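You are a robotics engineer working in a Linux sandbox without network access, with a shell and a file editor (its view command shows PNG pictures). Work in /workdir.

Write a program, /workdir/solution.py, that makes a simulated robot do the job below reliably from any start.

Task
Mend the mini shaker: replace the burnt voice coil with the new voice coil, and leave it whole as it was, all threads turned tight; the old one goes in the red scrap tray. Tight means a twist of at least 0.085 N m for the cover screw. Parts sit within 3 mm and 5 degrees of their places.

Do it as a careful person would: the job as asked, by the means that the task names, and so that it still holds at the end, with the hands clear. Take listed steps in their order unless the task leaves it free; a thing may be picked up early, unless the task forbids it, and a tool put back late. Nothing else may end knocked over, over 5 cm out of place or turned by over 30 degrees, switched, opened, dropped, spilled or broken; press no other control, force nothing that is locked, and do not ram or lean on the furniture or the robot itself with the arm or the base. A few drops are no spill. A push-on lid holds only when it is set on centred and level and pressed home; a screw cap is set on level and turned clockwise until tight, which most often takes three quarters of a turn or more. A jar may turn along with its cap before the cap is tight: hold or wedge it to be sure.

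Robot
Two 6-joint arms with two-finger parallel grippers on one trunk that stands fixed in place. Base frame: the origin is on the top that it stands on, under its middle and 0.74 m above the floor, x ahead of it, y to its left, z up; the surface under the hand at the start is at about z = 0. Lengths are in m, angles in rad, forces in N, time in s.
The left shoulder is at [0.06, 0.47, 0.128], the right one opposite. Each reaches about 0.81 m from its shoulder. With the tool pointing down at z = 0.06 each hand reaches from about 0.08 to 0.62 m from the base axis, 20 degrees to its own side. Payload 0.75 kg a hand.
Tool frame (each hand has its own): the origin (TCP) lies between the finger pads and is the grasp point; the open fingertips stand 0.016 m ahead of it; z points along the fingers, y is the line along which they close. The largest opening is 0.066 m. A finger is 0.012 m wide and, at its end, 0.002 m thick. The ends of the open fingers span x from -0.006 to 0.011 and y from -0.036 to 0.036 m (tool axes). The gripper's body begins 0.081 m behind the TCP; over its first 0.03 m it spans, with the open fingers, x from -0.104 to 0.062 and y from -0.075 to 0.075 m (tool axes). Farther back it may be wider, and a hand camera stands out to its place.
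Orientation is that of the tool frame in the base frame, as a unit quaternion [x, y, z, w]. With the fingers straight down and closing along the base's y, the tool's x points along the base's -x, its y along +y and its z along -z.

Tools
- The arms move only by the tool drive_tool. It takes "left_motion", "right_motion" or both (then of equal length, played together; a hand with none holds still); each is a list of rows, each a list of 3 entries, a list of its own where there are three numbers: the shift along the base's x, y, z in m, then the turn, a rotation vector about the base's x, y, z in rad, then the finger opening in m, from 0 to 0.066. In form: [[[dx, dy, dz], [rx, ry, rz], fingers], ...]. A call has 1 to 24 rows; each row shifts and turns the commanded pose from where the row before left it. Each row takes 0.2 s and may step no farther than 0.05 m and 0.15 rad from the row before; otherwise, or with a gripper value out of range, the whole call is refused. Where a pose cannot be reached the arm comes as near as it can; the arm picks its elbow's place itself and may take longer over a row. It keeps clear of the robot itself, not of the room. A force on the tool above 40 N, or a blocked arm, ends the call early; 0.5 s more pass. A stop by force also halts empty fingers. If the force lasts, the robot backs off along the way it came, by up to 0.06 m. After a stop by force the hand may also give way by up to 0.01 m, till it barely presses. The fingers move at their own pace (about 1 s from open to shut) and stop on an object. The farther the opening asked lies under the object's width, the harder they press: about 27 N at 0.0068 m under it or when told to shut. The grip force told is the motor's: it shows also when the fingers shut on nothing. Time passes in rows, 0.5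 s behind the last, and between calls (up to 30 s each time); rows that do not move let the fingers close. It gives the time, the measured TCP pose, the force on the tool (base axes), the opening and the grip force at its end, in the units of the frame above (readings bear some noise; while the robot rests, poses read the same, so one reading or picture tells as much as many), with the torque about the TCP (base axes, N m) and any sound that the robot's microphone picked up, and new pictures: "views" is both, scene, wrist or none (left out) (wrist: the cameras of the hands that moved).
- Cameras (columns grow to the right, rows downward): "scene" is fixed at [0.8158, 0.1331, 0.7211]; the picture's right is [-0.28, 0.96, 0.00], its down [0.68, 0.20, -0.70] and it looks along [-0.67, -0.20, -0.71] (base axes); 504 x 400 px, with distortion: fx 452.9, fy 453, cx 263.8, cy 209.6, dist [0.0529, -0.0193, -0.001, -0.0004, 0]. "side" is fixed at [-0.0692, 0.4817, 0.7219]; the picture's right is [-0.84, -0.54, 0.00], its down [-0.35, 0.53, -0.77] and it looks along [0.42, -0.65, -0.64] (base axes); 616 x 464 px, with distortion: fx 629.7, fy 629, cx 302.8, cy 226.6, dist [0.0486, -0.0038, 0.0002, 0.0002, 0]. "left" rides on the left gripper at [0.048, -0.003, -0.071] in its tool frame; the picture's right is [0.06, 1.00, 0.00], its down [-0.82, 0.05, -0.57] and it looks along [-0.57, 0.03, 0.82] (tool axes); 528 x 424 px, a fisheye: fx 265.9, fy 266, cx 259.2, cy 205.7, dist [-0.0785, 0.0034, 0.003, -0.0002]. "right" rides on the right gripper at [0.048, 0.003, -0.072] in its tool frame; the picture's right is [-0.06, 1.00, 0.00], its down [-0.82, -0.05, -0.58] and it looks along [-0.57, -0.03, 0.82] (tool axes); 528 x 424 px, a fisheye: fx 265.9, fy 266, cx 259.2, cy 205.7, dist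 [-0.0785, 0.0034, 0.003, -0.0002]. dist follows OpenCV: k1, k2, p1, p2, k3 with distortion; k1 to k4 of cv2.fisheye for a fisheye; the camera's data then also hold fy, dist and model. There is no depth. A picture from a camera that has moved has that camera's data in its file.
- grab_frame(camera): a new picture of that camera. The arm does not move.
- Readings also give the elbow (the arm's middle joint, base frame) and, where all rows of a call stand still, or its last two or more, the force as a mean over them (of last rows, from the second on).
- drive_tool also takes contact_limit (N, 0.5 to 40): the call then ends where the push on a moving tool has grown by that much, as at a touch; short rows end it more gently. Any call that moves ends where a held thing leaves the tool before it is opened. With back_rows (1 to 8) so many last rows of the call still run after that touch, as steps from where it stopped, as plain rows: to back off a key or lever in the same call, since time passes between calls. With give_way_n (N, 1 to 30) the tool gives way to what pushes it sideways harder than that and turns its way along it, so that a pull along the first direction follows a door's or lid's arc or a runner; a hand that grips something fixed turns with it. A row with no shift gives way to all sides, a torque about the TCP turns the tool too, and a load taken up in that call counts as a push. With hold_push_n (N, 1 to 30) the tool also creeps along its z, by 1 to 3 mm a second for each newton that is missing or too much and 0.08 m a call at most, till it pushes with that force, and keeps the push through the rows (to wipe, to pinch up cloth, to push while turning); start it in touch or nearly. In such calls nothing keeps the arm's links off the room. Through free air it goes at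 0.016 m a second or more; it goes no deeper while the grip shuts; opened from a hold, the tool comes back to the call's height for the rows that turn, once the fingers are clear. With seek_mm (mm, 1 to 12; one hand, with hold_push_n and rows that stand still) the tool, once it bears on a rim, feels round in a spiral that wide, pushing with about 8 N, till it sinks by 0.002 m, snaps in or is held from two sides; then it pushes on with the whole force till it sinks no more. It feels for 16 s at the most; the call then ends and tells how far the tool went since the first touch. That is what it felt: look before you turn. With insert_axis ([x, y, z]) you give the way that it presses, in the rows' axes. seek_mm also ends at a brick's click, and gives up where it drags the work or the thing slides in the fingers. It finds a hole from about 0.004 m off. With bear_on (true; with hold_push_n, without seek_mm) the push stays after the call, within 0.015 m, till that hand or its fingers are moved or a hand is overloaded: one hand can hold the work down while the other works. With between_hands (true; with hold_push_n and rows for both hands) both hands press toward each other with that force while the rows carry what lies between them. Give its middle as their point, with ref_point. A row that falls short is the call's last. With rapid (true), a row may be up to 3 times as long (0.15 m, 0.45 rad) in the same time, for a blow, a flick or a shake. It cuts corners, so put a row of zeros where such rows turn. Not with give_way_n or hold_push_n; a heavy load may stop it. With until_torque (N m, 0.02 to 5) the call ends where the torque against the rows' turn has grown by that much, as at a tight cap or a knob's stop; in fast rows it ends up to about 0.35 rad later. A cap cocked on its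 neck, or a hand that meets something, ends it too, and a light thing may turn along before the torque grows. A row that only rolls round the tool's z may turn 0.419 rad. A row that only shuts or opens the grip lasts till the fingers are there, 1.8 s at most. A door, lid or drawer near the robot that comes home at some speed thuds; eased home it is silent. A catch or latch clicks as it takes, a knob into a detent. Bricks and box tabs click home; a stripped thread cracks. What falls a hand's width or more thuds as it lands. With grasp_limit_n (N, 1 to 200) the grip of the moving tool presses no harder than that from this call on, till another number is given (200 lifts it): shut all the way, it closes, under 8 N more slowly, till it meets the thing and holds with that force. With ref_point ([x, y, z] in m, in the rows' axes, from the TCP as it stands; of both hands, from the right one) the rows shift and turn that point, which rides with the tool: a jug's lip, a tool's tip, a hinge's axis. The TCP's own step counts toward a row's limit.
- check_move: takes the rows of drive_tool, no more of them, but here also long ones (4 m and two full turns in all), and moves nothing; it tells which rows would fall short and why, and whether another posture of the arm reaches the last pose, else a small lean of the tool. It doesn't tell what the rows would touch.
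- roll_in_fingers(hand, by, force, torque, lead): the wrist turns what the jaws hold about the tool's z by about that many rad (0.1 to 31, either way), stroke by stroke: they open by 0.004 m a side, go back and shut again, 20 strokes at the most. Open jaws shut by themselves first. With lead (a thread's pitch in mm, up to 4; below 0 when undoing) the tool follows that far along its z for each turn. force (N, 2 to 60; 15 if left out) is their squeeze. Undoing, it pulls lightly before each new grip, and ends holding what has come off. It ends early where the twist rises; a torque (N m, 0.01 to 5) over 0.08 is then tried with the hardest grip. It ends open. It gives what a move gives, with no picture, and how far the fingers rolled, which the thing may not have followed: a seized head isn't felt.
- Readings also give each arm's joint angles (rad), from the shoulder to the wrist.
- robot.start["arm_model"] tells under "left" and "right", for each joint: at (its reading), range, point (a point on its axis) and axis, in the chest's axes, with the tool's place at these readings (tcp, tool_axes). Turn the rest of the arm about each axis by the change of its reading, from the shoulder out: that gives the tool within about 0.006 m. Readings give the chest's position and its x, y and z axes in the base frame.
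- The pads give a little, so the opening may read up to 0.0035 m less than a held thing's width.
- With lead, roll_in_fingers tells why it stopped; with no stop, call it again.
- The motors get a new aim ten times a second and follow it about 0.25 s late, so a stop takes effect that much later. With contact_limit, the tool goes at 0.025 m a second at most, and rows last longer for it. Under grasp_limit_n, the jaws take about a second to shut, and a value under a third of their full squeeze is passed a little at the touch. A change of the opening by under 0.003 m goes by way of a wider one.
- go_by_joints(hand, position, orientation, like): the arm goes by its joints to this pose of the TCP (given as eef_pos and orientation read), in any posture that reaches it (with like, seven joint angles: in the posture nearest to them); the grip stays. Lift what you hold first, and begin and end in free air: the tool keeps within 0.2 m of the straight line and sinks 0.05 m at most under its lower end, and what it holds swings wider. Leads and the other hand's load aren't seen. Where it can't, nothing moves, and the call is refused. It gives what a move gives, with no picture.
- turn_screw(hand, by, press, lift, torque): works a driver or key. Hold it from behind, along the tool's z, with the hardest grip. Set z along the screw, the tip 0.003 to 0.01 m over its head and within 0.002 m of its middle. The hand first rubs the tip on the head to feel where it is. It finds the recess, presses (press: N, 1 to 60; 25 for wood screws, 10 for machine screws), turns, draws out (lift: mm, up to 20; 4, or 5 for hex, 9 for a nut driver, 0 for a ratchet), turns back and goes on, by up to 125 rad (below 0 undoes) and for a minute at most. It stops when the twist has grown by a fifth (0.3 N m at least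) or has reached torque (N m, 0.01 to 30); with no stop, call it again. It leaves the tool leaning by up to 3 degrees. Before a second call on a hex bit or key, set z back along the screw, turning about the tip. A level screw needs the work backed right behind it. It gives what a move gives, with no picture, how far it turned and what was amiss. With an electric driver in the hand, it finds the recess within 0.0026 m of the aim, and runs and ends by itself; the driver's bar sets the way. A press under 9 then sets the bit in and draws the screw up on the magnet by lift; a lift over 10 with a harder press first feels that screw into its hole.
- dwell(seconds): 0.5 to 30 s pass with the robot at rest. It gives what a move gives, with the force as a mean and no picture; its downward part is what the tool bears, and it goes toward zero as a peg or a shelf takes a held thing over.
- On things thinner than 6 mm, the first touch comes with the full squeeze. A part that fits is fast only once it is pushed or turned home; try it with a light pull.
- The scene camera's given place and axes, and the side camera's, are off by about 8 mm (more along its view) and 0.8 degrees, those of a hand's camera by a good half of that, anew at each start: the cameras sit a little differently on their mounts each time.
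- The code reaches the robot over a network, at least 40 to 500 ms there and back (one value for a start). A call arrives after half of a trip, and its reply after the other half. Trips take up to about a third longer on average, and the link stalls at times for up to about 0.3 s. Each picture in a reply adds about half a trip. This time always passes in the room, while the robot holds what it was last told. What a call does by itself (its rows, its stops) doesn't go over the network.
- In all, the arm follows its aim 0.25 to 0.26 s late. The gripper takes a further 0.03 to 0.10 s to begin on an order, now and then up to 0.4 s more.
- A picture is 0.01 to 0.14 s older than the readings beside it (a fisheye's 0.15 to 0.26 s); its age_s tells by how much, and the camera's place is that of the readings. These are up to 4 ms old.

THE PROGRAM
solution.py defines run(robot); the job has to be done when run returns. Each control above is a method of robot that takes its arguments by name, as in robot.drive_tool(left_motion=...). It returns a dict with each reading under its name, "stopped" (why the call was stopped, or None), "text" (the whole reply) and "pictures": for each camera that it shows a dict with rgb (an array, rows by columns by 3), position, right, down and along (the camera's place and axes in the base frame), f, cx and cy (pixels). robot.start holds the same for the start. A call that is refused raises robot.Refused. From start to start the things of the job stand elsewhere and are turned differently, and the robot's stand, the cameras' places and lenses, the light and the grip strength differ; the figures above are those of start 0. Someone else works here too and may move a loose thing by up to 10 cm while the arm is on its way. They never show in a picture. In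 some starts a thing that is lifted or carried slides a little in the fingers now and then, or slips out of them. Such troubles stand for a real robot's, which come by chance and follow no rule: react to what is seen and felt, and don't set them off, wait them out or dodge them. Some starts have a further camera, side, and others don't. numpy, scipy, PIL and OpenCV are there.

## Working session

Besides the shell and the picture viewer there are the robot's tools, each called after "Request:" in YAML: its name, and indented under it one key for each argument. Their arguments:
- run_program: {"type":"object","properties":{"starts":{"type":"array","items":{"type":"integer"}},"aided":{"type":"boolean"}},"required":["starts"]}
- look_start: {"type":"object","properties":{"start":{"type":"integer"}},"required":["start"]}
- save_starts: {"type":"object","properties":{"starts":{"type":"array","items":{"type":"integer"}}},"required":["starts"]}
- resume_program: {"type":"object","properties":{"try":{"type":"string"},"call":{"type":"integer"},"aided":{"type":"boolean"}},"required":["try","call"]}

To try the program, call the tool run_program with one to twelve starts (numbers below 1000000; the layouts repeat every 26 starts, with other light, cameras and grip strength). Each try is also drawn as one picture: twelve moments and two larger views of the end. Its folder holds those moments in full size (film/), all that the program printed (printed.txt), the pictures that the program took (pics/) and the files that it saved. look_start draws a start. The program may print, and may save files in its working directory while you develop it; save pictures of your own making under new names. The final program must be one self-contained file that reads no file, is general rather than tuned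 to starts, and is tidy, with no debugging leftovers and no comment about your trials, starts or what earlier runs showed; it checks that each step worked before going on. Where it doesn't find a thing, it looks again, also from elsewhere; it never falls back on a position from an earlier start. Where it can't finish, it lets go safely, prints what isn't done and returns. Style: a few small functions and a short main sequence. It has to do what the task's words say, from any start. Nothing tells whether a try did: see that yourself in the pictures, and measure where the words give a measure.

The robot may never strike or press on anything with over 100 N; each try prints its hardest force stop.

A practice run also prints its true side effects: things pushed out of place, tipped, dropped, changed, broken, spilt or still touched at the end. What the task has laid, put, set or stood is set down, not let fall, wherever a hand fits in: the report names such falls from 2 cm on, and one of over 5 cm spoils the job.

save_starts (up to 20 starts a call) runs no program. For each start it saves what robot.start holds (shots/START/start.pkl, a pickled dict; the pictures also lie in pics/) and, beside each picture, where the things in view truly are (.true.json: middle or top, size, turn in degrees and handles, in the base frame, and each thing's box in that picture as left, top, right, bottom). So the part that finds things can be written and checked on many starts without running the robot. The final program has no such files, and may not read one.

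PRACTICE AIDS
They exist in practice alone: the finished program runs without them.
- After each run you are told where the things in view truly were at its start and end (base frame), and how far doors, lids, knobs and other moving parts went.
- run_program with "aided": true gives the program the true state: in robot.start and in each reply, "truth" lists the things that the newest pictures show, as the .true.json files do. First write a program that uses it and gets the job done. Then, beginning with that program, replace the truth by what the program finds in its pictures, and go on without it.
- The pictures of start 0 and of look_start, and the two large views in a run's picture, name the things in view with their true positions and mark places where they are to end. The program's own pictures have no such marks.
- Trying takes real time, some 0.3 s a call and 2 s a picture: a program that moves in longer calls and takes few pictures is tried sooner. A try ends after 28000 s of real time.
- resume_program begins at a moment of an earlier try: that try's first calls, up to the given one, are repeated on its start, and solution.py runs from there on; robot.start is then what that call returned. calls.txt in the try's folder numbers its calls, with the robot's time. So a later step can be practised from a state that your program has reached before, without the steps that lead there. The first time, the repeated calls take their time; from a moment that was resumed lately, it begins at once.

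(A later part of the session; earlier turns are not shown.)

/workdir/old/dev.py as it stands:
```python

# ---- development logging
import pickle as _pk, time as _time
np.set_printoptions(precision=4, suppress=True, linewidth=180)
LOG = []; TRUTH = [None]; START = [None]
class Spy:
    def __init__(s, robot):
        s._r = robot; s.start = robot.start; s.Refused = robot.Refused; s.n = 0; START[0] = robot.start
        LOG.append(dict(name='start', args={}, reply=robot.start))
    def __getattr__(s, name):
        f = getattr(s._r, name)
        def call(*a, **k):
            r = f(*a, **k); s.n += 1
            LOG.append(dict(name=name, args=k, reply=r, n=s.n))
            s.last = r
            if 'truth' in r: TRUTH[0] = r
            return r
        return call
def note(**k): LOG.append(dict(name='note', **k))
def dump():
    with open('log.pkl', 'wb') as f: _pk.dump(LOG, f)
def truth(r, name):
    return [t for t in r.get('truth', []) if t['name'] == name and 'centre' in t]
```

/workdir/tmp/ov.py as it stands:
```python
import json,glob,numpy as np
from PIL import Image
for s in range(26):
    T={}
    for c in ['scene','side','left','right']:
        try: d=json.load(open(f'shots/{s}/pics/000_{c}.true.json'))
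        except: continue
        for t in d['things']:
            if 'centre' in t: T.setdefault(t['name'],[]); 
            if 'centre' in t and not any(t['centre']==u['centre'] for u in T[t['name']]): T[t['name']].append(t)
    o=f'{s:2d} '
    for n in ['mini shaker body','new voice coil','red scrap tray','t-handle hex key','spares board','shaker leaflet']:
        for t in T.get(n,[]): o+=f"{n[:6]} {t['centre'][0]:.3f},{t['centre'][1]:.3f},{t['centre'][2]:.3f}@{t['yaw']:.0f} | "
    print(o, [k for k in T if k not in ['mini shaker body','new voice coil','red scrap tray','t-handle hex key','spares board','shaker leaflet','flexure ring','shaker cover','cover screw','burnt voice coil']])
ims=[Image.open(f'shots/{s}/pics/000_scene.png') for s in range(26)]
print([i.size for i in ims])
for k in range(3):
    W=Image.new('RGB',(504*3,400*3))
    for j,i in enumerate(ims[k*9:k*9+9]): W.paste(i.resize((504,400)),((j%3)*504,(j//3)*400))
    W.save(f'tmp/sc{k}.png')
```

```bash
cd /workdir && cat src/models.py src/hand.py
```

```text
# ---------------------------------------------------------------- the things of the job

WHITE, PALE, BLACK, VOID = (.85, .85, .85), (.45, .5, .45), (.19, .18, .19), (.05, .05, .05)
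SLATE, NAVY, STEEL, GREY = (.3, .36, .43), (.11, .16, .18), (.78, .76, .74), (.48, .5, .5)
BRASS, DULL_BRASS, COPPER, DULL_COPPER = (.8, .63, .23), (.47, .34, .08), (.86, .58, .24), (.42, .22, .05)
BURNT, SOOT, RED, DULL_RED = (.2, .15, .13), (.1, .08, .06), (.62, .2, .19), (.42, .1, .09)
ORANGE, DULL_ORANGE, WOOD, DULL_WOOD = (.75, .38, .15), (.5, .22, .07), (.88, .8, .58), (.6, .52, .33)
FOUND = 0.6  # a thing is there if more than this share of its edges show
SCREW_X, DOWEL_Y, HEAD_TOP, KEY_TIP, SIDES = 0.044, 0.041, 0.0805, 0.008, (1, -1)

# The shaker's parts are modelled where they sit in it: z from the bench up, x along the line of the screws.
BODY = [Slab(0, 0, 0.0601, 0.0601, 0, 0.0083, (BLACK, BLACK)),
        Drum(0, 0, 0.036, 0.008, 0.062, (SLATE, NAVY, VOID), 0.018),
        Drum(0, 0, 0.0362, 0.062, 0.067, (STEEL, NAVY, SOOT), 0.0307),
        Drum(0, 0, 0.0181, 0.008, 0.043, (VOID, VOID)), Drum(0, 0, 0.0108, 0.043, 0.058, (STEEL, VOID))]
BODY += [Drum(s * SCREW_X, 0, 0.0085, 0.008, 0.067, (SLATE, NAVY, VOID), 0.003) for s in SIDES]
BODY += [Drum(s * SCREW_X, 0, 0.0031, 0.008, 0.06, (VOID, VOID)) for s in SIDES]
BODY += [Drum(0, s * DOWEL_Y, 0.007, 0.047, 0.067, (SLATE, NAVY)) for s in SIDES]
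COVER = [Drum(0, 0, 0.0361, 0.067, 0.075, (WHITE, PALE, PALE), 0.0113),
         Drum(0, 0, 0.018, 0.075, 0.091, (WHITE, WHITE, BLACK), 0.0113)]
COVER += [Drum(s * SCREW_X, 0, 0.00925, 0.067, 0.075, (WHITE, PALE)) for s in SIDES]
COVER += [Drum(0, s * DOWEL_Y, 0.0071, 0.067, 0.073, (WHITE, PALE)) for s in SIDES]
SCREW = [Drum(0, 0, 0.0048, 0.075, HEAD_TOP, (VOID, VOID)), Drum(0, 0, 0.003, 0.06, 0.075, (VOID, VOID))]
RING = [Drum(0, 0, 0.0291, 0.062, 0.0668, (BRASS, DULL_BRASS, DULL_BRASS), 0.0239),
        Drum(0, 0, 0.0101, 0.062, 0.0823, (BRASS, DULL_BRASS, SOOT), 0.0067)]
RING += [Slab(0.017, 0, 0.0075, 0.003, 0.062, 0.0665, (BRASS, DULL_BRASS), k * np.pi / 3) for k in range(6)]
TRAY = [Slab(0, 0, 0.069, 0.054, 0, 0.004, (RED, DULL_RED))]
TRAY += [Slab(s * 0.0675, 0, 0.0025, 0.055, 0, 0.03, (RED, DULL_RED)) for s in SIDES]
TRAY += [Slab(0, s * 0.0525, 0.07, 0.0025, 0, 0.03, (RED, DULL_RED)) for s in SIDES]
KEY = [Bar(0.1008, (0.036, 0.008, 0.0092), 0.0056, ORANGE), Drum(0, 0, 0.0069, 0.073, 0.097, (ORANGE, DULL_ORANGE)),
       Drum(0, 0, 0.0027, KEY_TIP, 0.09, (VOID, VOID))]
HOLDER = [Drum(0, 0, 0.012, 0.008, 0.04, (WOOD, DULL_WOOD, DULL_WOOD), 0.004), Drum(0, 0, 0.035, 0, 0.008, (GREY, GREY))]


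def coil_shape(light, dull):
    return [Drum(0, 0, 0.0162, 0.0455, 0.058, (light, dull)), Drum(0, 0, 0.0145, 0.058, 0.0625, (light, light)),
            Drum(0, 0, 0.0059, 0.0625, 0.103, (light, dull))]


def warm(least, most):
    """A test for the strong colours between two hues, where 0 is red and 1 is yellow."""
    def test(rgb):
        red, green, blue = np.moveaxis(rgb, -1, 0)
        hue = (green - blue) / np.maximum(red - blue, 1e-3)
        return (hue > least) & (hue < most) & (red - blue > 0.25 * (red + blue + 0.1))
    return test


def dark(rgb):
    return (rgb.max(-1) < 0.45) & (rgb[..., 0] < rgb[..., 1] + 0.1)


def white(rgb):
    return (rgb.min(-1) > 0.62) & (rgb[..., 1] < 1.07 * np.maximum(rgb[..., 0], rgb[..., 2]))


class Placed:
    """A frame that rides on its carrier: a hand, a thing, or (None) the bench."""

    def __init__(self, local=None, carrier=None):
        self.local, self.carrier = local, carrier

    @property
    def at(self):
        if self.local is None or self.carrier is None:
            return self.local
        return None if self.carrier.at is None else self.carrier.at @ self.local

    def on(self, carrier):
        """Its frame within that of the carrier, if it rides on that; else None."""
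        if self is carrier:
            return np.eye(4)
        if self.carrier is carrier:
            return self.local
        below = self.carrier.on(carrier) if isinstance(self.carrier, Placed) else None
        return None if below is None else below @ self.local

    def set(self, frame, carrier=None):
        self.local, self.carrier = frame if carrier is None else inv(carrier.at) @ frame, carrier


class Thing(Placed):
    """foot and top are heights in its model; it looks the same after a turn by period (0: after any turn).

    The fingers take it at the height pinch, where it is width wide.
    """

    def __init__(self, name, solids, colour, foot, top, radius, period=0.0, pinch=None, width=None):
        super().__init__()
        self.name, self.solids, self.colour, self.period = name, solids, colour, period
        self.foot, self.top, self.radius, self.pinch, self.width = foot, top, radius, pinch, width
        self.middle = (foot + top) / 2
        self.stances = [upright(-UP * foot, yaw) for yaw in np.arange(0, period - 0.01, np.pi / 12)] or [pose(-UP * foot)]

    def point(self, height=None):
        """The point of its axis at that height, or its middle."""
        return apply(self.at, UP * (self.middle if height is None else height))

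    @property
    def tilt(self):
        return np.arccos(np.clip(self.at[2, 2], -1, 1))


def voice_coil(name, light, dull, colour):
    coil = Thing(name, coil_shape(light, dull), colour, 0.043, 0.103, 0.017, pinch=0.085, width=0.0107)
    lying = pose(UP * 0.0123, rot([0, 1.795, 0])) @ pose(-UP * 0.0735)
    coil.stances += [upright((0, 0, 0), yaw) @ lying for yaw in np.arange(24) * np.pi / 12]
    return coil


def patches(view, colour):
    """The convex outlines of the picture's patches of a colour, singly and in close groups."""
    mask, hulls = colour(cv2.blur(view.rgb, (3, 3))) & ~view.hidden, {}
    for spread in (1, 7):
        labels = ndimage.label(ndimage.binary_dilation(mask, iterations=spread))[0] * mask
        for label, pixels in ndimage.value_indices(labels, ignore_value=0).items():
            hull = cv2.convexHull(np.float32(pixels[::-1]).T.copy())
            if cv2.contourArea(hull) > 60:
                hulls[hull.tobytes()] = hull
    return hulls.values()


def guesses(view, thing):
    """Poses in which the thing, standing on the bench, would just cover a patch of its colour; the best first."""
    skin = np.vstack([solid.edges(UP, 0.006)[0] for solid in thing.solids if thing.colour(np.array(solid.tones[0]))])
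    found = []

    def middle(hull):
        moments = cv2.moments(hull)
        return view.on_level(np.array([moments["m10"], moments["m01"]]) / max(moments["m00"], 1), skin[:, 2].mean() - thing.foot)

    for patch in patches(view, thing.colour):
        for stance in thing.stances:
            frame = pose(middle(patch) * [1, 1, 0]) @ stance
            for _ in range(3):
                drawn = cv2.convexHull(np.float32(view.project(apply(frame, skin))))
                frame = pose(middle(patch) - middle(drawn)) @ frame
            common = cv2.intersectConvexConvex(patch, drawn)[0]
            found.append((common / (cv2.contourArea(patch) + cv2.contourArea(drawn) - common), frame))
    return [frame for overlap, frame in sorted(found, key=lambda entry: -entry[0]) if overlap > 0.55]


# ---------------------------------------------------------------- one hand

WIDE = 0.066
STRETCH = 0.602  # the farthest that the wrist is taken from the shoulder
FINGER = np.array([[.03, .05, -.028], [.01718, .0212, -.0285], [.00853, .00033, .01647], [-.00131, -.00008, .01544],
                   [-.02719, .00722, -.05456]])  # a shut finger's outline as the camera sees it, in the tool frame
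ROLL = np.eye(6)[5]
PLAY = np.array([0.001, 0.0115, 0.006, 0.0, 0.0, 0.0])  # half the joints' dead bands


class Trouble(Exception):
    pass


class Hand:
    """An arm with its camera. Poses are true ones: the readings, corrected by what the camera has seen."""

    def __init__(self, robot, side):
        self.robot, self.side = robot, side
        self.chain = Chain(robot.start, side)
        self.offsets, self.fix = np.zeros(6), np.eye(4)
        self.wrist = apply(inv(self.chain.tool), self.chain.points[4])
        self.sag, self.grip = np.zeros(6), WIDE
        self.read(robot.start)
        self.command = self.chain.forward(self.q)
        self.mount = self.told_mount = inv(self.command) @ View(robot.start["pictures"][side]).told

    def read(self, reply):
        self.reply, self.width = reply, reply[self.side + "_gripper_width"]
        self.force = np.array(reply[self.side + "_contact_force"])
        self.q = np.array(reply[self.side + "_joint angles"])[self.chain.used]
        tool, jacobian = self.chain.jacobian(self.q)
        miss = np.array(reply[self.side + "_eef_pos"]) - tool[:3, 3]
        self.q += jacobian[:3].T @ np.linalg.solve(jacobian[:3] @ jacobian[:3].T + 0.1 * np.eye(3), miss)
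        return reply

    @property
    def at(self):
        return self.fix @ self.chain.forward(self.q + self.offsets)

    @property
    def slack(self):
        """How far each joint's command is ahead of the joint, its sag aside."""
        return self.chain.inverse(self.command, self.q) - self.q - self.sag

    def heading(self, point):
        return np.arctan2(*(np.asarray(point) - self.chain.shoulder)[1::-1])

    def distance(self, point):
        return np.hypot(*(np.asarray(point) - self.chain.shoulder)[:2])

    def joints_for(self, target, seed=None):
        """The joint readings at which the tool is truly at target, or None if it can't get there."""
        target = inv(self.fix) @ target
        if np.linalg.norm(apply(target, self.wrist) - self.chain.shoulder) > STRETCH:
            return None
        if seed is None:
            seed = np.array([self.heading(target[:3, 3]) * self.chain.axes[0, 2], 0.3, 1.1, 0.0, 1.6, 0.0])
        q = self.chain.inverse(target, seed + self.offsets)
        if q is None:
            return None
        q = wrap(q - self.offsets)
        return q if (q > self.chain.limits[:, 0] + 0.04).all() and (q < self.chain.limits[:, 1] - 0.04).all() else None

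    def reaches(self, *targets):
        return all(self.joints_for(target) is not None for target in targets)

    def leaning(self, target, pivot=None, most=0.8):
        """Target, leant outward about pivot as little as the arm needs to get there; None if that is too much."""
        pivot = target[:3, 3] if pivot is None else pivot
        axis = rot(UP * self.heading(pivot)) @ [0, -1, 0]
        leant = (turned(target, pivot, axis * lean) for lean in np.arange(0, most, 0.025))
        return next((frame for frame in leant if self.reaches(raised(frame, 0.004), frame)), None)

    def jump(self, target):
        """Goes by the joints, which also makes the commanded pose a known one."""
        self.command = target
        like = np.insert(self.joints_for(target), 2, 0.0)
        self.read(self.robot.go_by_joints(hand=self.side, position=target[:3, 3].tolist(), like=like.tolist(),
                                          orientation=Rotation.from_matrix(target[:3, :3]).as_quat().tolist()))

    def drive(self, steps, grip=None, **options):
        self.grip = self.grip if grip is None else grip
        rows = [[step[:3].tolist(), step[3:].tolist(), float(self.grip)] for step in steps]
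        reply = self.read(self.robot.drive_tool(**{self.side + "_motion": rows}, **options))
        for step in steps:
            self.command = nudge(self.command, step)
        if reply["stopped"]:
            self.command = self.chain.forward(self.q)
        return reply["stopped"]

    def send(self, aims, grip=None, **options):
        """Commands the joints along aims. Gives what stopped it, if anything."""
        frames = [self.command] + [self.chain.forward(q + self.sag) for q in aims]
        return self.drive([gap(after, before) for before, after in zip(frames, frames[1:])], grip, **options)

    def roll(self, angle, step=0.41, **options):
        count = int(np.ceil(abs(angle) / step))
        return self.drive([np.r_[0, 0, 0, self.command[:3, 2] * angle / count]] * count, **options)

    def open_to(self, grip, **options):
        self.drive([np.zeros(6)], grip, **options)
        return self.width

    def move(self, target, stride=0.03, grip=None, free=True, wiggle=True, **options):
        """A straight move, with each joint's dead band taken up first. Gives what stopped it, if anything."""
        goal = None if target is None else self.joints_for(target)
        if goal is None:
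            raise Trouble(f"a place is out of the {self.side} hand's reach")
        begin, roll = self.at, ROLL * (goal - self.q)
        whole = gap(self.fix @ self.chain.forward(goal - roll + self.offsets), begin)
        count = int(1 + max(np.linalg.norm(whole[:3]) / stride, (np.linalg.norm(whole[3:]) + abs(roll[5])) / 0.11))
        path, aims, slack = [self.q], [], self.slack
        for k in range(1, count + 1):
            q = self.joints_for(nudge(begin, whole * k / count), path[-1] - roll * (k - 1) / count)
            path.append(path[-1] + (goal - path[-1]) / (count + 1 - k) if q is None else q + roll * k / count)
            change = path[-1] - path[-2]
            slack = np.where(np.abs(change) > 0.0006 / count, np.sign(change) * PLAY, np.clip(slack, -PLAY, PLAY))
            aims += [path[0] + slack] * (k == 1) + [path[-1] + slack]
        aims += [aims[-1] + 0.03 * ROLL, aims[-1]] * wiggle
        for first in range(0, len(aims), 24):
            if self.send(aims[first:first + 24], grip, **options):
                return self.reply["stopped"]
        if free:
            moved = (np.sign(self.q - path[0]) == np.sign(slack)) & (np.abs(self.q - path[0]) > 0.003)
            self.sag += self.slack - np.where(moved, slack, np.clip(self.slack, -PLAY, PLAY))
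        return None

    def relax(self, grip=None, rows=1):
        self.send([self.q] * rows, grip)

    def trim(self, target):
        """Takes out a small sideways miss with the wrist alone, whose joints have next to no dead band."""
        weight = np.array([1, 1, 0.1, 0.02, 0.02, 0.02])
        jacobian = self.chain.jacobian(self.q + self.offsets)[1][:, 3:] * weight[:, None]
        aim = self.q + np.r_[0, 0, 0, np.linalg.lstsq(jacobian, gap(target, self.at) * weight, rcond=None)[0]]
        self.send([aim, aim + 0.03 * ROLL, aim])
        self.sag[3:] += self.slack[3:]

    def settle(self, target, aside=0.0004, height=0.001, tries=7):
        for _ in range(tries):
            miss = gap(target, self.at)
            if abs(miss[2]) > height or np.hypot(*miss[:2]) > 0.003 or np.linalg.norm(miss[3:]) > 0.02:
                self.move(target, 0.01)
            elif np.hypot(*miss[:2]) > aside or np.abs(self.slack).max() > 0.005:
                self.trim(target)
            else:
                break

    def fingers(self, opening=None):
        """The two fingers' outlines in the tool frame."""
        half = FINGER + [0, (self.width if opening is None else opening) / 2, 0]
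        return [half * [1, sign, 1] for sign in (-1, 1)]

    def look(self, mask=True):
        view = View(self.robot.grab_frame(camera=self.side)["pictures"][self.side])
        self.q = self.chain.inverse(view.told @ inv(self.told_mount), self.q)
        return self.mask(view) if mask else view

    def mask(self, view):
        """Gives the picture its true pose, and marks what the fingers hide."""
        view.frame = self.at @ self.mount
        cover = np.zeros(view.hidden.shape, np.uint8)
        for finger, edge in zip(self.fingers(), (-99, 999)):
            line = np.vstack([np.linspace(a, b, 8) for a, b in zip(finger, finger[1:])])
            line = view.pixels(apply(inv(self.mount), line))
            corners = np.vstack([line, [line[-1, 0], 999], [edge, 999], [edge, line[0, 1]]])
            cv2.fillPoly(cover, [np.round(corners).astype(np.int32)], 1)
        view.hidden |= ndimage.binary_dilation(cover, iterations=2)
        return view

    def find_mount(self, view):
        """Where the camera truly sits on the hand, from the open fingers' edges; and the share of them found."""
        runs = [(1, 0.15, 0.92, 14), (2, 0.18, 0.82, 10), (3, 0.04, 0.7, 18)]
        points, along = [], []
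        for finger, sign in zip(self.fingers(), (-1, 1)):
            for k, begin, end, count in runs:
                points.append(finger[k] + np.linspace(begin, end, count)[:, None] * (finger[k + 1] - finger[k]))
                along.append(np.tile(sign * unit(finger[k + 1] - finger[k]), (count, 1)))
        points, along, step = np.vstack(points), np.vstack(along), np.zeros(6)
        seen = lambda step, points: view.pixels(apply(inv(nudge(self.told_mount, step)), points))
        for reach in (32, 20, 12, 6, 3, 2):
            pixels = seen(step, points)
            normals = unit(seen(step, points + 1e-4 * along) - pixels)[:, ::-1] * [1, -1]
            offset, strength = find_edges(view, pixels, normals, np.full((len(points), 3), -0.4), reach)
            misfit = lambda step: np.r_[(((seen(step, points) - pixels) * normals).sum(1) - offset) * (strength > 0.4),
                                        step / np.repeat([0.004, 0.005], 3) * 0.15]
            result = least_squares(misfit, step, loss="cauchy", f_scale=max(0.4, reach / 5), x_scale=1e-3)
            step = result.x
        return nudge(self.told_mount, step), np.mean((strength > 0.4) & (np.abs(result.fun[:-6]) < 0.7))

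    def calibrate(self, sightings, anchor):
        """Finds the joints' offsets from sightings (joint readings, pose in the camera's axes) of one level thing.

        With an anchor, the hand's poses are then reckoned so that the thing stands there. Gives the thing's pose.
        """
        middle, sightings = pose(UP * 0.06), [(q, self.mount @ seen) for q, seen in sightings]
        spot = lambda values: upright([values[6], values[7], 0], values[8])

        def misfit(values):
            misses = [gap(self.chain.forward(q + values[:6]) @ seen @ middle, spot(values) @ middle) for q, seen in sightings]
            return np.r_[(misses / np.repeat([0.0007, 0.006], 3)).ravel(), values[:6] / 0.03]

        first = self.chain.forward(sightings[0][0]) @ sightings[0][1]
        values = least_squares(misfit, np.r_[self.offsets, first[:2, 3], yaw_of(first)], loss="soft_l1", x_scale=0.01).x
        self.offsets = values[:6]
        self.fix = np.eye(4) if anchor is None else anchor @ inv(spot(values))
        return self.fix @ spot(values)
```

```bash
cd /workdir && cat src/bench.py src/dev.py src/t1.py tmp/lib.py tmp/best.py
```

```text
# ---------------------------------------------------------------- finding things and getting about

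ROUGH = np.array([0.012, 0.012, 0.012, 0.06, 0.06, 0.15])  # how far off a pose may be before a picture is fitted
FRESH = np.array([0.005, 0.005, 0.003, 0.02, 0.02, 0.08])
CLOSE = np.array([0.0015, 0.0015, 0.0007, 0.003, 0.003, 0.02])
SLID = np.array([0.004, 0.0007, 0.003, 0.02, 0.06, 0.03])  # likewise, in the fingers and in the tool's axes
LOOKOUTS = [(0.2, 0.4), (0.37, 0.36), (0.37, 0.13), (0.2, 0.13)]  # for the left hand; the first is also its rest
GROUND = np.moveaxis(np.mgrid[0.05:0.48:0.005, -0.5:0.5:0.005, 0:1][..., 0], 0, -1)


def vantage(hand, point, distance, swing=0.0, pitch=0.0):
    """A tool pose from which the hand's camera has the point in plain view."""
    back = hand.mount[:3, 3] + distance * np.array([-0.26, 0, 0.966])
    return hand.leaning(hanging(point, hand.heading(point) + swing, pitch) @ pose(-back), point)


def lookout(hand, x, y):
    return hanging([x, y * np.sign(hand.chain.shoulder[1]), 0.25])


def bare_mat(view):
    """Which cells of GROUND show as bare mat."""
    pixels = view.project(GROUND)
    shade = view.sample(pixels, cv2.blur(view.rgb, (3, 3))) / MAT
    plain = (shade.max(-1) < 1.13 * shade.min(-1)) & (shade[..., 1] > 0.45)
    return view.shows(pixels) & (plain | (view.sample(pixels, view.glare.astype(np.float32)) > 0.5))


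class Bench:
    """The two hands, and what they have seen of the things."""

    def __init__(self, robot):
        self.right, self.left = self.hands = [Hand(robot, side) for side in ("right", "left")]
        self.shaker = Thing("shaker", BODY, dark, 0.0, 0.076, 0.085, np.pi)
        self.cover = Thing("cover", COVER, white, 0.067, 0.091, 0.054, np.pi, pinch=0.0855, width=0.0355)
        self.ring = Thing("flexure ring", RING, warm(0.62, 0.95), 0.062, 0.0823, 0.03, np.pi / 3, 0.077, 0.0181)
        self.old_coil = voice_coil("burnt coil", BURNT, SOOT, dark)
        self.new_coil = voice_coil("new coil", COPPER, DULL_COPPER, warm(0.15, 0.9))
        self.tray = Thing("scrap tray", TRAY, warm(-0.3, 0.2), 0.0, 0.03, 0.09, np.pi)
        self.key = Thing("hex key", KEY, warm(0.2, 0.6), 0.0, 0.11, 0.037, np.pi, pinch=0.1005, width=0.0148)
        self.holder = Thing("key's holder", HOLDER, None, 0.0, 0.04, 0.012)
        self.screws = [Thing("cover screw", SCREW, dark, 0.06, HEAD_TOP, 0.005) for _ in SIDES]
        for part in (self.cover, self.ring, self.old_coil):
            part.local, part.carrier = np.eye(4), self.shaker
        for screw, side in zip(self.screws, SIDES):
            screw.local, screw.carrier = pose([side * SCREW_X, 0, 0]), self.cover
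        self.holder.local, self.holder.carrier = np.eye(4), self.key
        self.things = [self.shaker, self.cover, self.ring, self.old_coil, self.new_coil, self.tray, self.key,
                       self.holder] + self.screws
        self.busy, self.bare = None, None

    def fit(self, view, thing, frame, spread, axes=np.eye(3)):
        """The thing's pose near frame as the picture has it, and the share of its edges that show there."""
        camera, solids, riders, others = inv(view.frame), thing.solids, [], []
        for other in self.things:
            if other is self.cover and other.carrier is thing:
                solids = solids + other.solids
            elif other.on(thing) is not None:
                riders += [(other.solids, other.on(thing))] * (other is not thing)
            elif other.at is not None:
                others.append((other.solids, camera @ other.at))
        centre = inv(frame) @ pose(apply(frame, UP * thing.middle), axes)
        fitted, share = fit_pose(view, solids, camera @ frame, spread, centre, riders, others)
        return view.frame @ fitted, share

    def track(self, view, thing, spread=FRESH, axes=np.eye(3)):
        """Whether the thing shows about where it was; if so, its pose is put right."""
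        if thing.at is None:
            return False
        frame, share = self.fit(view, thing, thing.at, spread, axes)
        if share > FOUND:
            thing.set(frame, thing.carrier)
        return share > FOUND

    def spot(self, view, thing, spread=FRESH):
        """Whether the thing shows anywhere in the picture; if so, its pose is put right."""
        frames = [frame for frame in guesses(view, thing) if self.plausible(thing, apply(frame, UP * thing.middle))][:6]
        frame, share = max((self.fit(view, thing, frame, spread) for frame in frames), key=lambda fit: fit[1], default=(None, 0))
        if share > FOUND:
            if thing.period and thing.at is not None:
                frame = frame @ upright((0, 0, 0), thing.period * round((yaw_of(thing.at) - yaw_of(frame)) / thing.period))
            thing.set(frame)
        return share > FOUND

    def plausible(self, thing, point):
        """Whether the point is on the working part of the bench, with no other loose thing known to stand there."""
        others = [other for other in self.things if other is not thing and other.carrier is None and other.at is not None]
        return 0.03 < point[0] < 0.52 and abs(point[1]) < 0.6 and min(hand.distance(point) for hand in self.hands) > 0.14 \
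            and all(np.hypot(*(other.point() - point)[:2]) > 0.025 for other in others)

    def go(self, hand, target, grip=None):
        """Takes the hand to target, over whatever stands in the way and with the other hand at rest."""
        if self.busy not in (None, hand):
            self.rest(self.busy)
        self.busy = hand
        if target is None:
            raise Trouble(f"a place is out of the {hand.side} hand's reach")
        step = gap(target, hand.at)
        if np.hypot(*step[:2]) > 0.012 or np.linalg.norm(step[3:]) > 0.2:
            height = self.headroom(hand, target)
            for frame, opening in ((hand.at, None), (target, grip)):
                if frame[2, 3] < height - 0.003:
                    hand.move(hand.leaning(raised(frame, height - frame[2, 3])), grip=opening, wiggle=False)
        hand.move(target, grip=grip)

    def rest(self, hand):
        self.busy = hand
        self.go(hand, lookout(hand, *LOOKOUTS[0]))
        self.busy = None

    def headroom(self, hand, target):
        """How high the tool has to pass on its way to target."""
        held = [thing for thing in self.things if thing.carrier is hand]
        if not held:
            return 0.145
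        way, top = np.linspace(hand.at[:2, 3], target[:2, 3], 20), 0.04
        for thing in self.things:
            if thing.at is not None and thing.on(hand) is None \
                    and np.linalg.norm(way - thing.point()[:2], axis=1).min() < thing.radius + 0.09:
                top = max(top, thing.point(thing.top)[2])
        return top + 0.02 + hand.at[2, 3] - min(held[0].point(held[0].foot)[2], hand.at[2, 3] - 0.017)

    def views(self, hands):
        """Pictures from each lookout of these hands in turn."""
        for hand in hands:
            for place in LOOKOUTS:
                self.go(hand, lookout(hand, *place), WIDE)
                yield hand.look()

    def nearest(self, thing):
        return sorted(self.hands, key=lambda hand: hand.distance(thing.point()))

    def find(self, thing, hand=None):
        """Gets a good look at the thing, seeking it over the bench if it isn't where it was. Gives that picture."""
        lookouts = self.views(self.hands if thing.at is None else self.nearest(thing))
        swings = (0.0, 0.9, -0.9) * (thing.at is not None)
        while True:
            for swing in swings:
                looker = hand or self.nearest(thing)[0]
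                self.go(looker, vantage(looker, thing.point(thing.top), 0.12 + thing.radius / 2, swing), WIDE)
                view = looker.look()
                if self.track(view, thing):
                    return view
                if self.spot(view, thing) and swing == swings[-1]:
                    swings += (0.0,)
            if not any(self.spot(view, thing) for view in lookouts):
                raise Trouble(f"the {thing.name} can't be found")
            swings = (0.0, 0.9)

    def survey(self):
        """Looks over the whole bench, for the loose things and for bare mat."""
        self.bare, missing = np.zeros(GROUND.shape[:2], bool), [self.key, self.tray, self.new_coil]
        for view in self.views(self.hands):
            self.bare |= bare_mat(view)
            missing = [thing for thing in missing if not self.spot(view, thing)]

    def wake(self):
        """Finds the shaker, and each hand's own errors from pictures of it."""
        for hand in self.hands:
            hand.jump(lookout(hand, *LOOKOUTS[0]))
        if not any(self.spot(view, self.shaker, ROUGH) for view in self.views(self.hands)):
            raise Trouble("the shaker can't be found")
        anchor = None
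        for hand in self.nearest(self.shaker):
            anchor = self.calibrate(hand, anchor)

    def calibrate(self, hand, anchor):
        sightings, mounts = [], []
        for stand in [(0.25, 0, 0), (0.26, 0, 0.5), (0.19, 1.2, 0), (0.19, -1.2, 0), (0.16, 0, 0)] * 2:
            self.go(hand, vantage(hand, self.shaker.point(0.07), *stand), WIDE)
            view = hand.look(mask=False)
            mounts.append(hand.find_mount(view))
            hand.mount = max(mounts, key=lambda found: found[1])[0]
            hand.mask(view)
            if (sightings and self.track(view, self.shaker, 2 * FRESH)) or self.spot(view, self.shaker, ROUGH):
                sightings.append((hand.q, inv(view.frame) @ self.shaker.at))
                self.shaker.set(hand.calibrate(sightings, anchor))
            if len(sightings) == 5:
                return self.shaker.at
        raise Trouble(f"the {hand.side} hand's camera can't make out the shaker")


# ---- development logging
import pickle as _pk, time as _time, traceback as _tb
np.set_printoptions(precision=2, suppress=True, linewidth=180)
LOG = []; DEV = {}
def say(*a):
    r = DEV.get('spy')
    with open('say.txt', 'a') as f: print('[%d %.0f]' % (r.n, r.t) if r else '', *a, file=f)
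def mm(g): return np.r_[g[:3]*1e3, np.degrees(g[3:])].round(1)
class Spy:
    def __init__(s, robot):
        s._r = robot; s.start = robot.start; s.Refused = robot.Refused; s.n = 0; s.t = 0; s.truth = robot.start.get('truth', []); DEV['spy'] = s
    def __getattr__(s, name):
        f = getattr(s._r, name)
        def call(*a, **k):
            s.n += 1; r = f(*a, **k); s.t = r.get('time', s.t)
            LOG.append(dict(name=name, args=k, n=s.n, reply={x: y for x, y in r.items() if x != 'pictures'}))
            if r.get('truth'): s.truth = r['truth']
            if r.get('stopped'): say('STOPPED', r['stopped'])
            snd = [l for l in r.get('text', '').split('\n') if 'sound' in l.lower() or 'heard' in l.lower()]
            if snd: say('SOUND', snd)
            return r
        return call
def truth(name): return [(np.round(np.array(t['centre'])*1e3).tolist(), t['yaw'], t['tilt']) for t in DEV['spy'].truth if t['name'] == name and 'centre' in t]
def _snap(b): return [(t.at if isinstance(t.carrier, Hand) else t.local, b.things.index(t.carrier) if isinstance(t.carrier, Thing) else None) for t in b.things]
_look = Hand.look
def _looked(self, *a, **k):
    v = _look(self, *a, **k); v.n = DEV['spy'].n + DEV.get('base', 0)
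    LOG.append(dict(name='look', n=v.n, side=self.side, at=self.at, mount=self.mount, width=self.width, things=_snap(DEV['bench']))); v.entry = LOG[-1]; return v
_mask = Hand.mask
def _masked(self, v):
    if hasattr(v, 'entry'): v.entry['mount'] = self.mount
    return _mask(self, v)
Hand.mask = _masked
Hand.look = _looked
_fit = Bench.fit
def _fitted(self, view, thing, frame, spread, *a, **k):
    f, share = _fit(self, view, thing, frame, spread, *a, **k); m = pose(UP * thing.middle)
    LOG.append(dict(name='fit', n=view.n, thing=self.things.index(thing), axes=a, before=frame, after=f, share=share, spread=spread, view=view.frame, things=_snap(self)))
    say('  fit', thing.name, '%.2f' % share, 'at', (apply(f, UP*thing.middle)*1e3).round(1), 'yaw %.0f tilt %.1f' % (np.degrees(yaw_of(f)), np.degrees(np.arccos(min(1, f[2,2])))), 'moved', mm(gap(f @ m, frame @ m)))
    return f, share
Bench.fit = _fitted
_init = Bench.__init__
def _inited(self, robot): DEV['bench'] = self; _init(self, robot)
Bench.__init__ = _inited
def keep(tag):
    b = DEV['bench']; robots = [h.robot for h in b.hands]; replies = [h.reply for h in b.hands]
    for h in b.hands: h.robot = None; h.reply = {x: y for x, y in h.reply.items() if x != 'pictures'}
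    objs = b.hands + b.things
    enc = lambda v: ('ref', objs.index(v)) if any(v is o for o in objs) else v
    st = dict(objs=[{k: enc(v) for k, v in o.__dict__.items() if k not in ('robot', 'chain', 'solids', 'colour', 'stances')} for o in objs],
              bench={k: enc(v) for k, v in b.__dict__.items() if k in ('busy', 'bare')}, start={k: v for k, v in DEV['start'].items() if k != 'truth'}, n=DEV['spy'].n + DEV.get('base', 0))
    _pk.dump(st, open(f'state_{tag}.pkl', 'wb')); say('KEPT', tag, st['n'])
    for h, r, p in zip(b.hands, robots, replies): h.robot, h.reply = r, p
def back(robot, path):
    st = _pk.load(open(path, 'rb')); robot.start = DEV['start'] = st['start']; b = Bench(robot); objs = b.hands + b.things; DEV['base'] = st['n']
    dec = lambda v: objs[v[1]] if isinstance(v, tuple) and len(v) == 2 and isinstance(v[0], str) and v[0] == 'ref' else v
    for o, d in zip(objs, st['objs']): o.__dict__.update({k: dec(v) for k, v in d.items() if k not in ('foot', 'top', 'radius', 'pinch', 'middle') and not (k == 'width' and isinstance(o, Thing))})
    b.__dict__.update({k: dec(v) for k, v in st['bench'].items()})
    return b
def dev(main):
    def run(robot):
        DEV['start'] = robot.start; t0 = _time.process_time()
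        try: main(Spy(robot))
        except Exception: say(_tb.format_exc()); print(_tb.format_exc()[-600:])
        finally:
            say('END cpu %.0f' % (_time.process_time() - t0)); _pk.dump(LOG, open('log.pkl', 'wb'))
    return run
@dev
def run(robot):
    b = Bench(robot); b.wake()
    for h in b.hands: say(h.side, h.offsets*1e3, mm(gap(h.fix, np.eye(4))), mm(gap(h.mount, h.told_mount)))
    b.survey(); keep('surveyed')
    for t in (b.key, b.new_coil, b.tray):
        b.find(t); say('FOUND', t.name, t.point()*1e3, np.degrees([yaw_of(t.at), t.tilt]))
    b.find(b.shaker); say('FOUND shaker', b.shaker.point()*1e3, np.degrees(yaw_of(b.shaker.at)))
import pickle,sys,glob,json,os
from PIL import Image
for f in ('kin','vis','models','hand','bench'): exec(open(f'/workdir/src/{f}.py').read())
np.set_printoptions(precision=2, suppress=True, linewidth=200)
def mm(g): return np.r_[g[:3]*1e3, np.degrees(g[3:])].round(1)
class _R: start=pickle.load(open('/workdir/shots/0/start.pkl','rb'))
def load(run):
    """bench, views (each with .entry, .fits)"""
    run=run if run.startswith('/') else '/workdir/runs/'+run
    L=pickle.load(open(run+'/log.pkl','rb')); b=Bench(_R); V=[]
    files=sorted((f for f in glob.glob(run+'/pics/*.json') if not os.path.basename(f).startswith('000') and 'true' not in f), key=lambda f:int(os.path.basename(f).split('_')[0]))
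    looks=[e for e in L if e['name']=='look']; files=files[-len(looks):]
    for e,f in zip(looks,files):
        d=json.load(open(f)); d['rgb']=np.array(Image.open(f[:-4]+'png').convert('RGB')); v=View(d); v.entry=e; v.n=e['n']; v.file=f
        v.fits=[x for x in L if x['name']=='fit' and x['n']==e['n']]
        h=b.right if e['side']=='right' else b.left; h.mount=e['mount']; h.width=e['width']; h.mask(v)
        v.frame=v.fits[0]['view'] if v.fits else e['at']@e['mount']; V.append(v)
    return b,V
def restore(b,things):
    for t,(f,c) in zip(b.things,things): t.local=f; t.carrier=None if c is None else b.things[c]
def draw(v,pts=(),box=None,sc=1,shade=True):
    rgb=v.rgb.copy()
    if shade: rgb[v.hidden]=rgb[v.hidden]*.7+[0,0,.3]
    im=cv2.resize((rgb[:,:,::-1].clip(0,1)*255).astype(np.uint8),None,fx=sc,fy=sc,interpolation=cv2.INTER_CUBIC if sc>1 else cv2.INTER_AREA)
    for p,c in pts:
        for q in p: cv2.circle(im,tuple(np.round((q+.5)*sc-.5).astype(int)),1 if sc>1.5 else 0,c,-1)
    if box is not None:
        im=cv2.copyMakeBorder(im,1500,1500,1500,1500,cv2.BORDER_CONSTANT); b=(np.array(box)*sc+1500).astype(int); im=im[b[1]:b[3],b[0]:b[2]].copy()
    cv2.putText(im,str(v.n),(3,14),0,.5,(0,255,255),1)
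    return im
def show(b,v,t,frame,half=90,sc=2):
    t.set(frame,t.carrier); cam=inv(v.frame); w=[t]+[b.cover]*(b.cover.carrier is t); m=sum((p.solids for p in w),[]); others=[(o.solids,cam@o.at) for o in b.things if o.at is not None and o not in w]
    P,px,N,ch=outline(v,m,cam@frame,others); off,st=find_edges(v,px,N,ch,2); c=np.round(v.project(apply(frame,UP*t.middle))).clip(0,528)
    ok=(st>.25)&(abs(off)<.8)
    return draw(v,[(px[ok],(0,255,0)),(px[~ok],(0,0,255))],None if half is None else np.r_[c-half,c+half],sc)
def showfit(b,v,f,half=90,sc=2):
    restore(b,f['things']); t=b.things[f['thing']]
    im=show(b,v,t,f['after'],half,sc); cv2.putText(im,'%s %.2f'%(t.name,f['share']),(45,14),0,.5,(0,255,255),1); return im
def sheet(ims,cols,name='/workdir/tmp/m.png'):
    h=max(i.shape[0] for i in ims); w=max(i.shape[1] for i in ims); W=np.zeros((h*((len(ims)+cols-1)//cols),w*cols,3),np.uint8)
    for j,i in enumerate(ims): W[j//cols*h:j//cols*h+i.shape[0],j%cols*w:j%cols*w+i.shape[1]]=i
    cv2.imwrite(name,W)
import sys,re,glob
# best fit per (call, thing), other lines as they are
for run in sys.argv[1:]:
  for f in sorted(glob.glob(f'/workdir/runs/{run}/say.txt')):
    print('==',f.split('/')[-2]); best={}; out=[]
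    for l in open(f):
        m=re.match(r'\[(\d+) \d+\]\s+fit (.*?) (\d\.\d\d) at',l)
        if not m: out.append(l); continue
        k=m.group(1,2)
        if k in best:
            if float(m.group(3))>best[k][1]: out[best[k][0]]=l; best[k][1]=float(m.group(3))
        else: best[k]=[len(out),float(m.group(3))]; out.append(l)
    print(re.sub(r' +',' ',''.join(out)).replace('[ ','['),end='')
```

```bash
cd /workdir && python3 tmp/ov.py; ls runs/025_start3 runs/025_start3/film; cat runs/025_start3/printed.txt; grep -n STOP runs/025_start3/say.txt; ls old old2
```

```text
 0 mini s 0.270,-0.082,0.038@-85 | new vo 0.413,-0.189,0.031@-14 | red sc 0.381,0.163,0.015@-81 | t-hand 0.373,-0.444,0.059@6 | spares 0.349,-0.406,0.020@-84 | shaker 0.581,-0.051,0.133@-96 |  ['blue shop towel', 'red shop towel']
 1 mini s 0.320,-0.047,0.038@-74 | new vo 0.219,-0.269,0.031@-129 | red sc 0.416,0.288,0.015@-73 | t-hand 0.386,-0.364,0.059@-23 | spares 0.383,-0.320,0.020@-113 | shaker 0.626,0.029,0.133@-90 |  ['blue shop towel', 'red shop towel', 'orange t-shirt']
 2 mini s 0.306,-0.099,0.038@-134 | new vo 0.218,-0.283,0.012@170 | red sc 0.342,0.258,0.015@-86 | t-hand 0.379,-0.379,0.059@4 | spares 0.357,-0.340,0.020@-86 | shaker 0.580,-0.046,0.133@-88 |  ['blue shop towel', 'red shop towel']
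 3 mini s 0.316,-0.108,0.038@-53 | new vo 0.318,-0.187,0.016@8 | red sc 0.242,0.074,0.015@-173 | t-hand 0.318,-0.366,0.059@5 | spares 0.295,-0.328,0.020@-85 | shaker 0.571,-0.011,0.133@-90 |  ['red shop towel', 'orange t-shirt', 'red plug']
 4 mini s 0.286,-0.109,0.038@-123 | new vo 0.375,-0.261,0.031@-23 | red sc 0.365,0.165,0.015@-121 | t-hand 0.376,-0.424,0.059@14 | spares 0.347,-0.390,0.020@-76 | shaker 0.587,-0.033,0.133@-82 |  ['orange t-shirt', 'red shop towel', 'blue shop towel', 'red lead']
 5 mini s 0.359,-0.158,0.038@-99 | new vo 0.361,-0.045,0.031@-100 | red sc 0.379,0.267,0.015@-76 | t-hand 0.359,-0.428,0.059@-1 | spares 0.340,-0.388,0.020@-91 | shaker 0.595,-0.076,0.133@-88 |  ['orange t-shirt', 'red lead', 'yellow lead', 'green lead']
 6 mini s 0.383,-0.185,0.038@-87 | new vo 0.206,-0.325,0.012@98 | red sc 0.327,0.002,0.015@112 | t-hand 0.370,-0.405,0.059@0 | spares 0.350,-0.365,0.020@-90 | shaker 0.601,-0.088,0.133@-90 |  ['blue shop towel', 'red shop towel', 'red plug', 'orange t-shirt', 'yellow plug']
 7 mini s 0.301,-0.003,0.038@-78 | new vo 0.200,-0.236,0.031@-80 | red sc 0.306,0.339,0.015@-85 | t-hand 0.353,-0.298,0.059@-2 | spares 0.335,-0.257,0.020@-92 | shaker 0.556,0.027,0.133@-87 |  ['red shop towel', 'blue shop towel', 'orange t-shirt']
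 8 mini s 0.330,-0.090,0.038@-58 | new vo 0.356,-0.283,0.039@172 | red sc 0.258,0.074,0.015@-177 | t-hand 0.343,-0.394,0.059@-6 | spares 0.328,-0.352,0.020@-96 | shaker 0.548,-0.024,0.133@-92 |  ['orange t-shirt', 'red lead', 'yellow lead', 'green lead']
 9 mini s 0.306,-0.020,0.038@-61 | new vo 0.347,-0.273,0.031@132 | red sc 0.342,0.218,0.015@-66 | t-hand 0.323,-0.436,0.059@-11 | spares 0.312,-0.392,0.020@-101 | shaker 0.614,-0.097,0.133@-87 |  ['blue shop towel', 'red shop towel']
10 mini s 0.290,-0.147,0.038@-44 | new vo 0.378,-0.305,0.039@71 | red sc 0.307,0.179,0.015@-107 | t-hand 0.369,-0.377,0.059@16 | spares 0.338,-0.344,0.020@-74 | shaker 0.560,-0.061,0.133@-89 |  ['orange t-shirt', 'red lead', 'yellow lead', 'red shop towel']
11 mini s 0.318,0.073,0.038@-94 | new vo 0.385,-0.199,0.039@164 | red sc 0.300,0.374,0.015@-97 | t-hand 0.305,-0.265,0.059@-38 |  ['red lead', 'yellow lead', 'green lead', 'blue lead', 'white lead', 'red shop towel', 'orange t-shirt']
12 mini s 0.248,-0.021,0.038@-132 | new vo 0.318,-0.291,0.039@15 | red sc 0.294,0.246,0.015@-63 | t-hand 0.332,-0.347,0.059@-6 | spares 0.317,-0.305,0.020@-96 | shaker 0.571,-0.078,0.133@-92 |  ['red shop towel', 'blue shop towel', 'orange t-shirt']
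13 mini s 0.204,-0.058,0.038@-49 | new vo 0.335,0.005,0.031@-169 | red sc 0.358,0.337,0.015@-105 | t-hand 0.378,-0.318,0.059@15 | spares 0.348,-0.285,0.020@-75 | shaker 0.557,0.048,0.133@-94 |  ['orange t-shirt', 'red shop towel', 'red lead', 'yellow lead']
14 mini s 0.292,0.062,0.038@-55 | new vo 0.304,-0.184,0.031@146 | red sc 0.353,0.246,0.015@-86 | t-hand 0.359,-0.421,0.059@17 | spares 0.329,-0.388,0.020@-73 | shaker 0.591,-0.053,0.133@-84 |  ['blue shop towel', 'red shop towel']
15 mini s 0.370,-0.158,0.038@-120 | new vo 0.412,-0.323,0.039@-119 | red sc 0.388,0.056,0.015@-50 | t-hand 0.425,-0.414,0.059@37 | spares 0.385,-0.394,0.020@-53 | shaker 0.605,0.004,0.133@-93 |  ['orange t-shirt', 'red plug', 'red lead', 'yellow plug']
16 mini s 0.214,0.053,0.038@-140 | new vo 0.216,-0.220,0.031@170 | red sc 0.325,0.249,0.015@-97 | t-hand 0.328,-0.433,0.059@-28 | spares 0.329,-0.388,0.020@-118 | shaker 0.542,0.004,0.133@-91 |  ['blue shop towel', 'red shop towel']
17 mini s 0.291,-0.087,0.038@-93 | new vo 0.433,-0.319,0.031@120 | red sc 0.378,0.216,0.015@-95 | t-hand 0.336,-0.439,0.059@-13 | spares 0.326,-0.395,0.020@-103 | shaker 0.584,-0.004,0.133@-85 |  ['blue shop towel', 'red shop towel']
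18 mini s 0.394,-0.131,0.038@-113 | new vo 0.276,0.032,0.031@0 | red sc 0.390,0.211,0.015@-91 | t-hand 0.401,-0.368,0.059@5 | spares 0.377,-0.329,0.020@-85 | shaker 0.603,-0.033,0.133@-88 |  ['orange t-shirt', 'red shop towel', 'red lead', 'red plug']
19 mini s 0.323,-0.108,0.038@-50 | new vo 0.221,0.098,0.031@-98 | red sc 0.338,0.122,0.015@-117 | t-hand 0.346,-0.367,0.059@-3 | spares 0.329,-0.326,0.020@-93 | shaker 0.562,0.028,0.133@-89 |  ['red shop towel', 'orange t-shirt', 'red plug']
20 mini s 0.279,-0.042,0.038@-117 | new vo 0.296,-0.345,0.039@61 | red sc 0.352,0.203,0.015@-115 | t-hand 0.370,-0.405,0.059@0 | spares 0.350,-0.365,0.020@-90 | shaker 0.617,-0.054,0.133@-91 |  ['blue shop towel', 'red shop towel']
21 mini s 0.410,-0.047,0.038@-62 | new vo 0.291,-0.385,0.039@82 | red sc 0.341,0.181,0.015@-102 | t-hand 0.350,-0.443,0.059@-7 | spares 0.335,-0.401,0.020@-97 | shaker 0.626,-0.038,0.133@-92 |  ['blue shop towel', 'red shop towel']
22 mini s 0.216,-0.008,0.038@-49 | new vo 0.171,-0.324,0.031@-127 | red sc 0.361,0.217,0.015@-81 | t-hand 0.352,-0.364,0.059@-13 | spares 0.342,-0.320,0.020@-103 | shaker 0.560,-0.092,0.133@-91 |  ['blue shop towel', 'red shop towel', 'orange t-shirt']
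23 mini s 0.339,0.008,0.038@-112 | new vo 0.357,-0.221,0.031@-171 | red sc 0.373,0.235,0.015@-89 | t-hand 0.344,-0.449,0.059@-31 | spares 0.347,-0.404,0.020@-121 | shaker 0.609,-0.045,0.133@-96 |  ['blue shop towel', 'red shop towel']
24 mini s 0.301,0.054,0.038@-76 | new vo 0.195,-0.165,0.031@99 | red sc 0.314,0.234,0.015@-115 | t-hand 0.352,-0.346,0.059@8 | spares 0.326,-0.309,0.020@-82 | shaker 0.550,0.036,0.133@-83 |  ['blue shop towel', 'red shop towel']
25 mini s 0.192,-0.129,0.038@-66 | new vo 0.326,-0.095,0.031@-146 | red sc 0.334,0.115,0.015@-131 | t-hand 0.336,-0.381,0.059@7 | spares 0.311,-0.344,0.020@-83 | shaker 0.565,-0.046,0.133@-90 |  ['red plug', 'yellow plug', 'red lead', 'yellow lead']
[(504, 400), (504, 400), (504, 400), (504, 400), (504, 400), (504, 400), (504, 400), (504, 400), (504, 400), (504, 400), (504, 400), (504, 400), (504, 400), (504, 400), (504, 400), (504, 400), (504, 400), (504, 400), (504, 400), (504, 400), (504, 400), (504, 400), (504, 400), (504, 400), (504, 400), (504, 400)]
runs/025_start3:
calls.txt
film
film.png
log.pkl
pics
printed.txt
say.txt
solution.py
state_surveyed.pkl

runs/025_start3/film:
00_0s.png
01_13s.png
02_35s.png
03_52s.png
04_66s.png
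05_89s.png
06_105s.png
07_125s.png
08_141s.png
09_158s.png
10_190s.png
11_205s.png
Traceback (most recent call last):
  File "solution.py", line 966, in run
    try: main(Spy(robot))
         ~~~~^^^^^^^^^^^^
  File "solution.py", line 977, in run
    b.find(t); say('FOUND', t.name, t.point()*1e3, np.degrees([yaw_of(t.at), t.tilt]))
    ~~~~~~^^^
  File "solution.py", line 868, in find
    raise Trouble(f"the {thing.name} can't be found")
<run_path>.Trouble: the new coil can't be found

66:[64 125] STOPPED stopped in row 5 (right hand): the force on the tool passed its limit at 40 N (the readings are from after the stop); the commanded pose is now the measured one
74:[68 131] STOPPED stopped in row 6 (right hand): the force on the tool passed its limit at 50 N (the readings are from after the stop); the commanded pose is now the measured one
82:[72 139] STOPPED stopped in row 6 (right hand): the force on the tool passed its limit at 46 N (the readings are from after the stop); the commanded pose is now the measured one
98:[80 152] STOPPED stopped in row 6 (right hand): the force on the tool passed its limit at 54 N (the readings are from after the stop); the commanded pose is now the measured one
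106:[84 158] STOPPED stopped in row 6 (right hand): the force on the tool passed its limit at 46 N (the readings are from after the stop); the commanded pose is now the measured one
old:
dev.py
e1.py
e10.py
e11.py
e12.py
e13.py
e14.py
e15.py
e16.py
e2.py
e3.py
e4.py
e5.py
e6.py
e7.py
e8.py
e9.py
ex.py
hand.py
kin.py
models.py
vis.py
x1.py

old2:
e1.py
e2.py
e3.py
e4.py
e5.py
e6.py
e7.py
ex.py
x1.py
```

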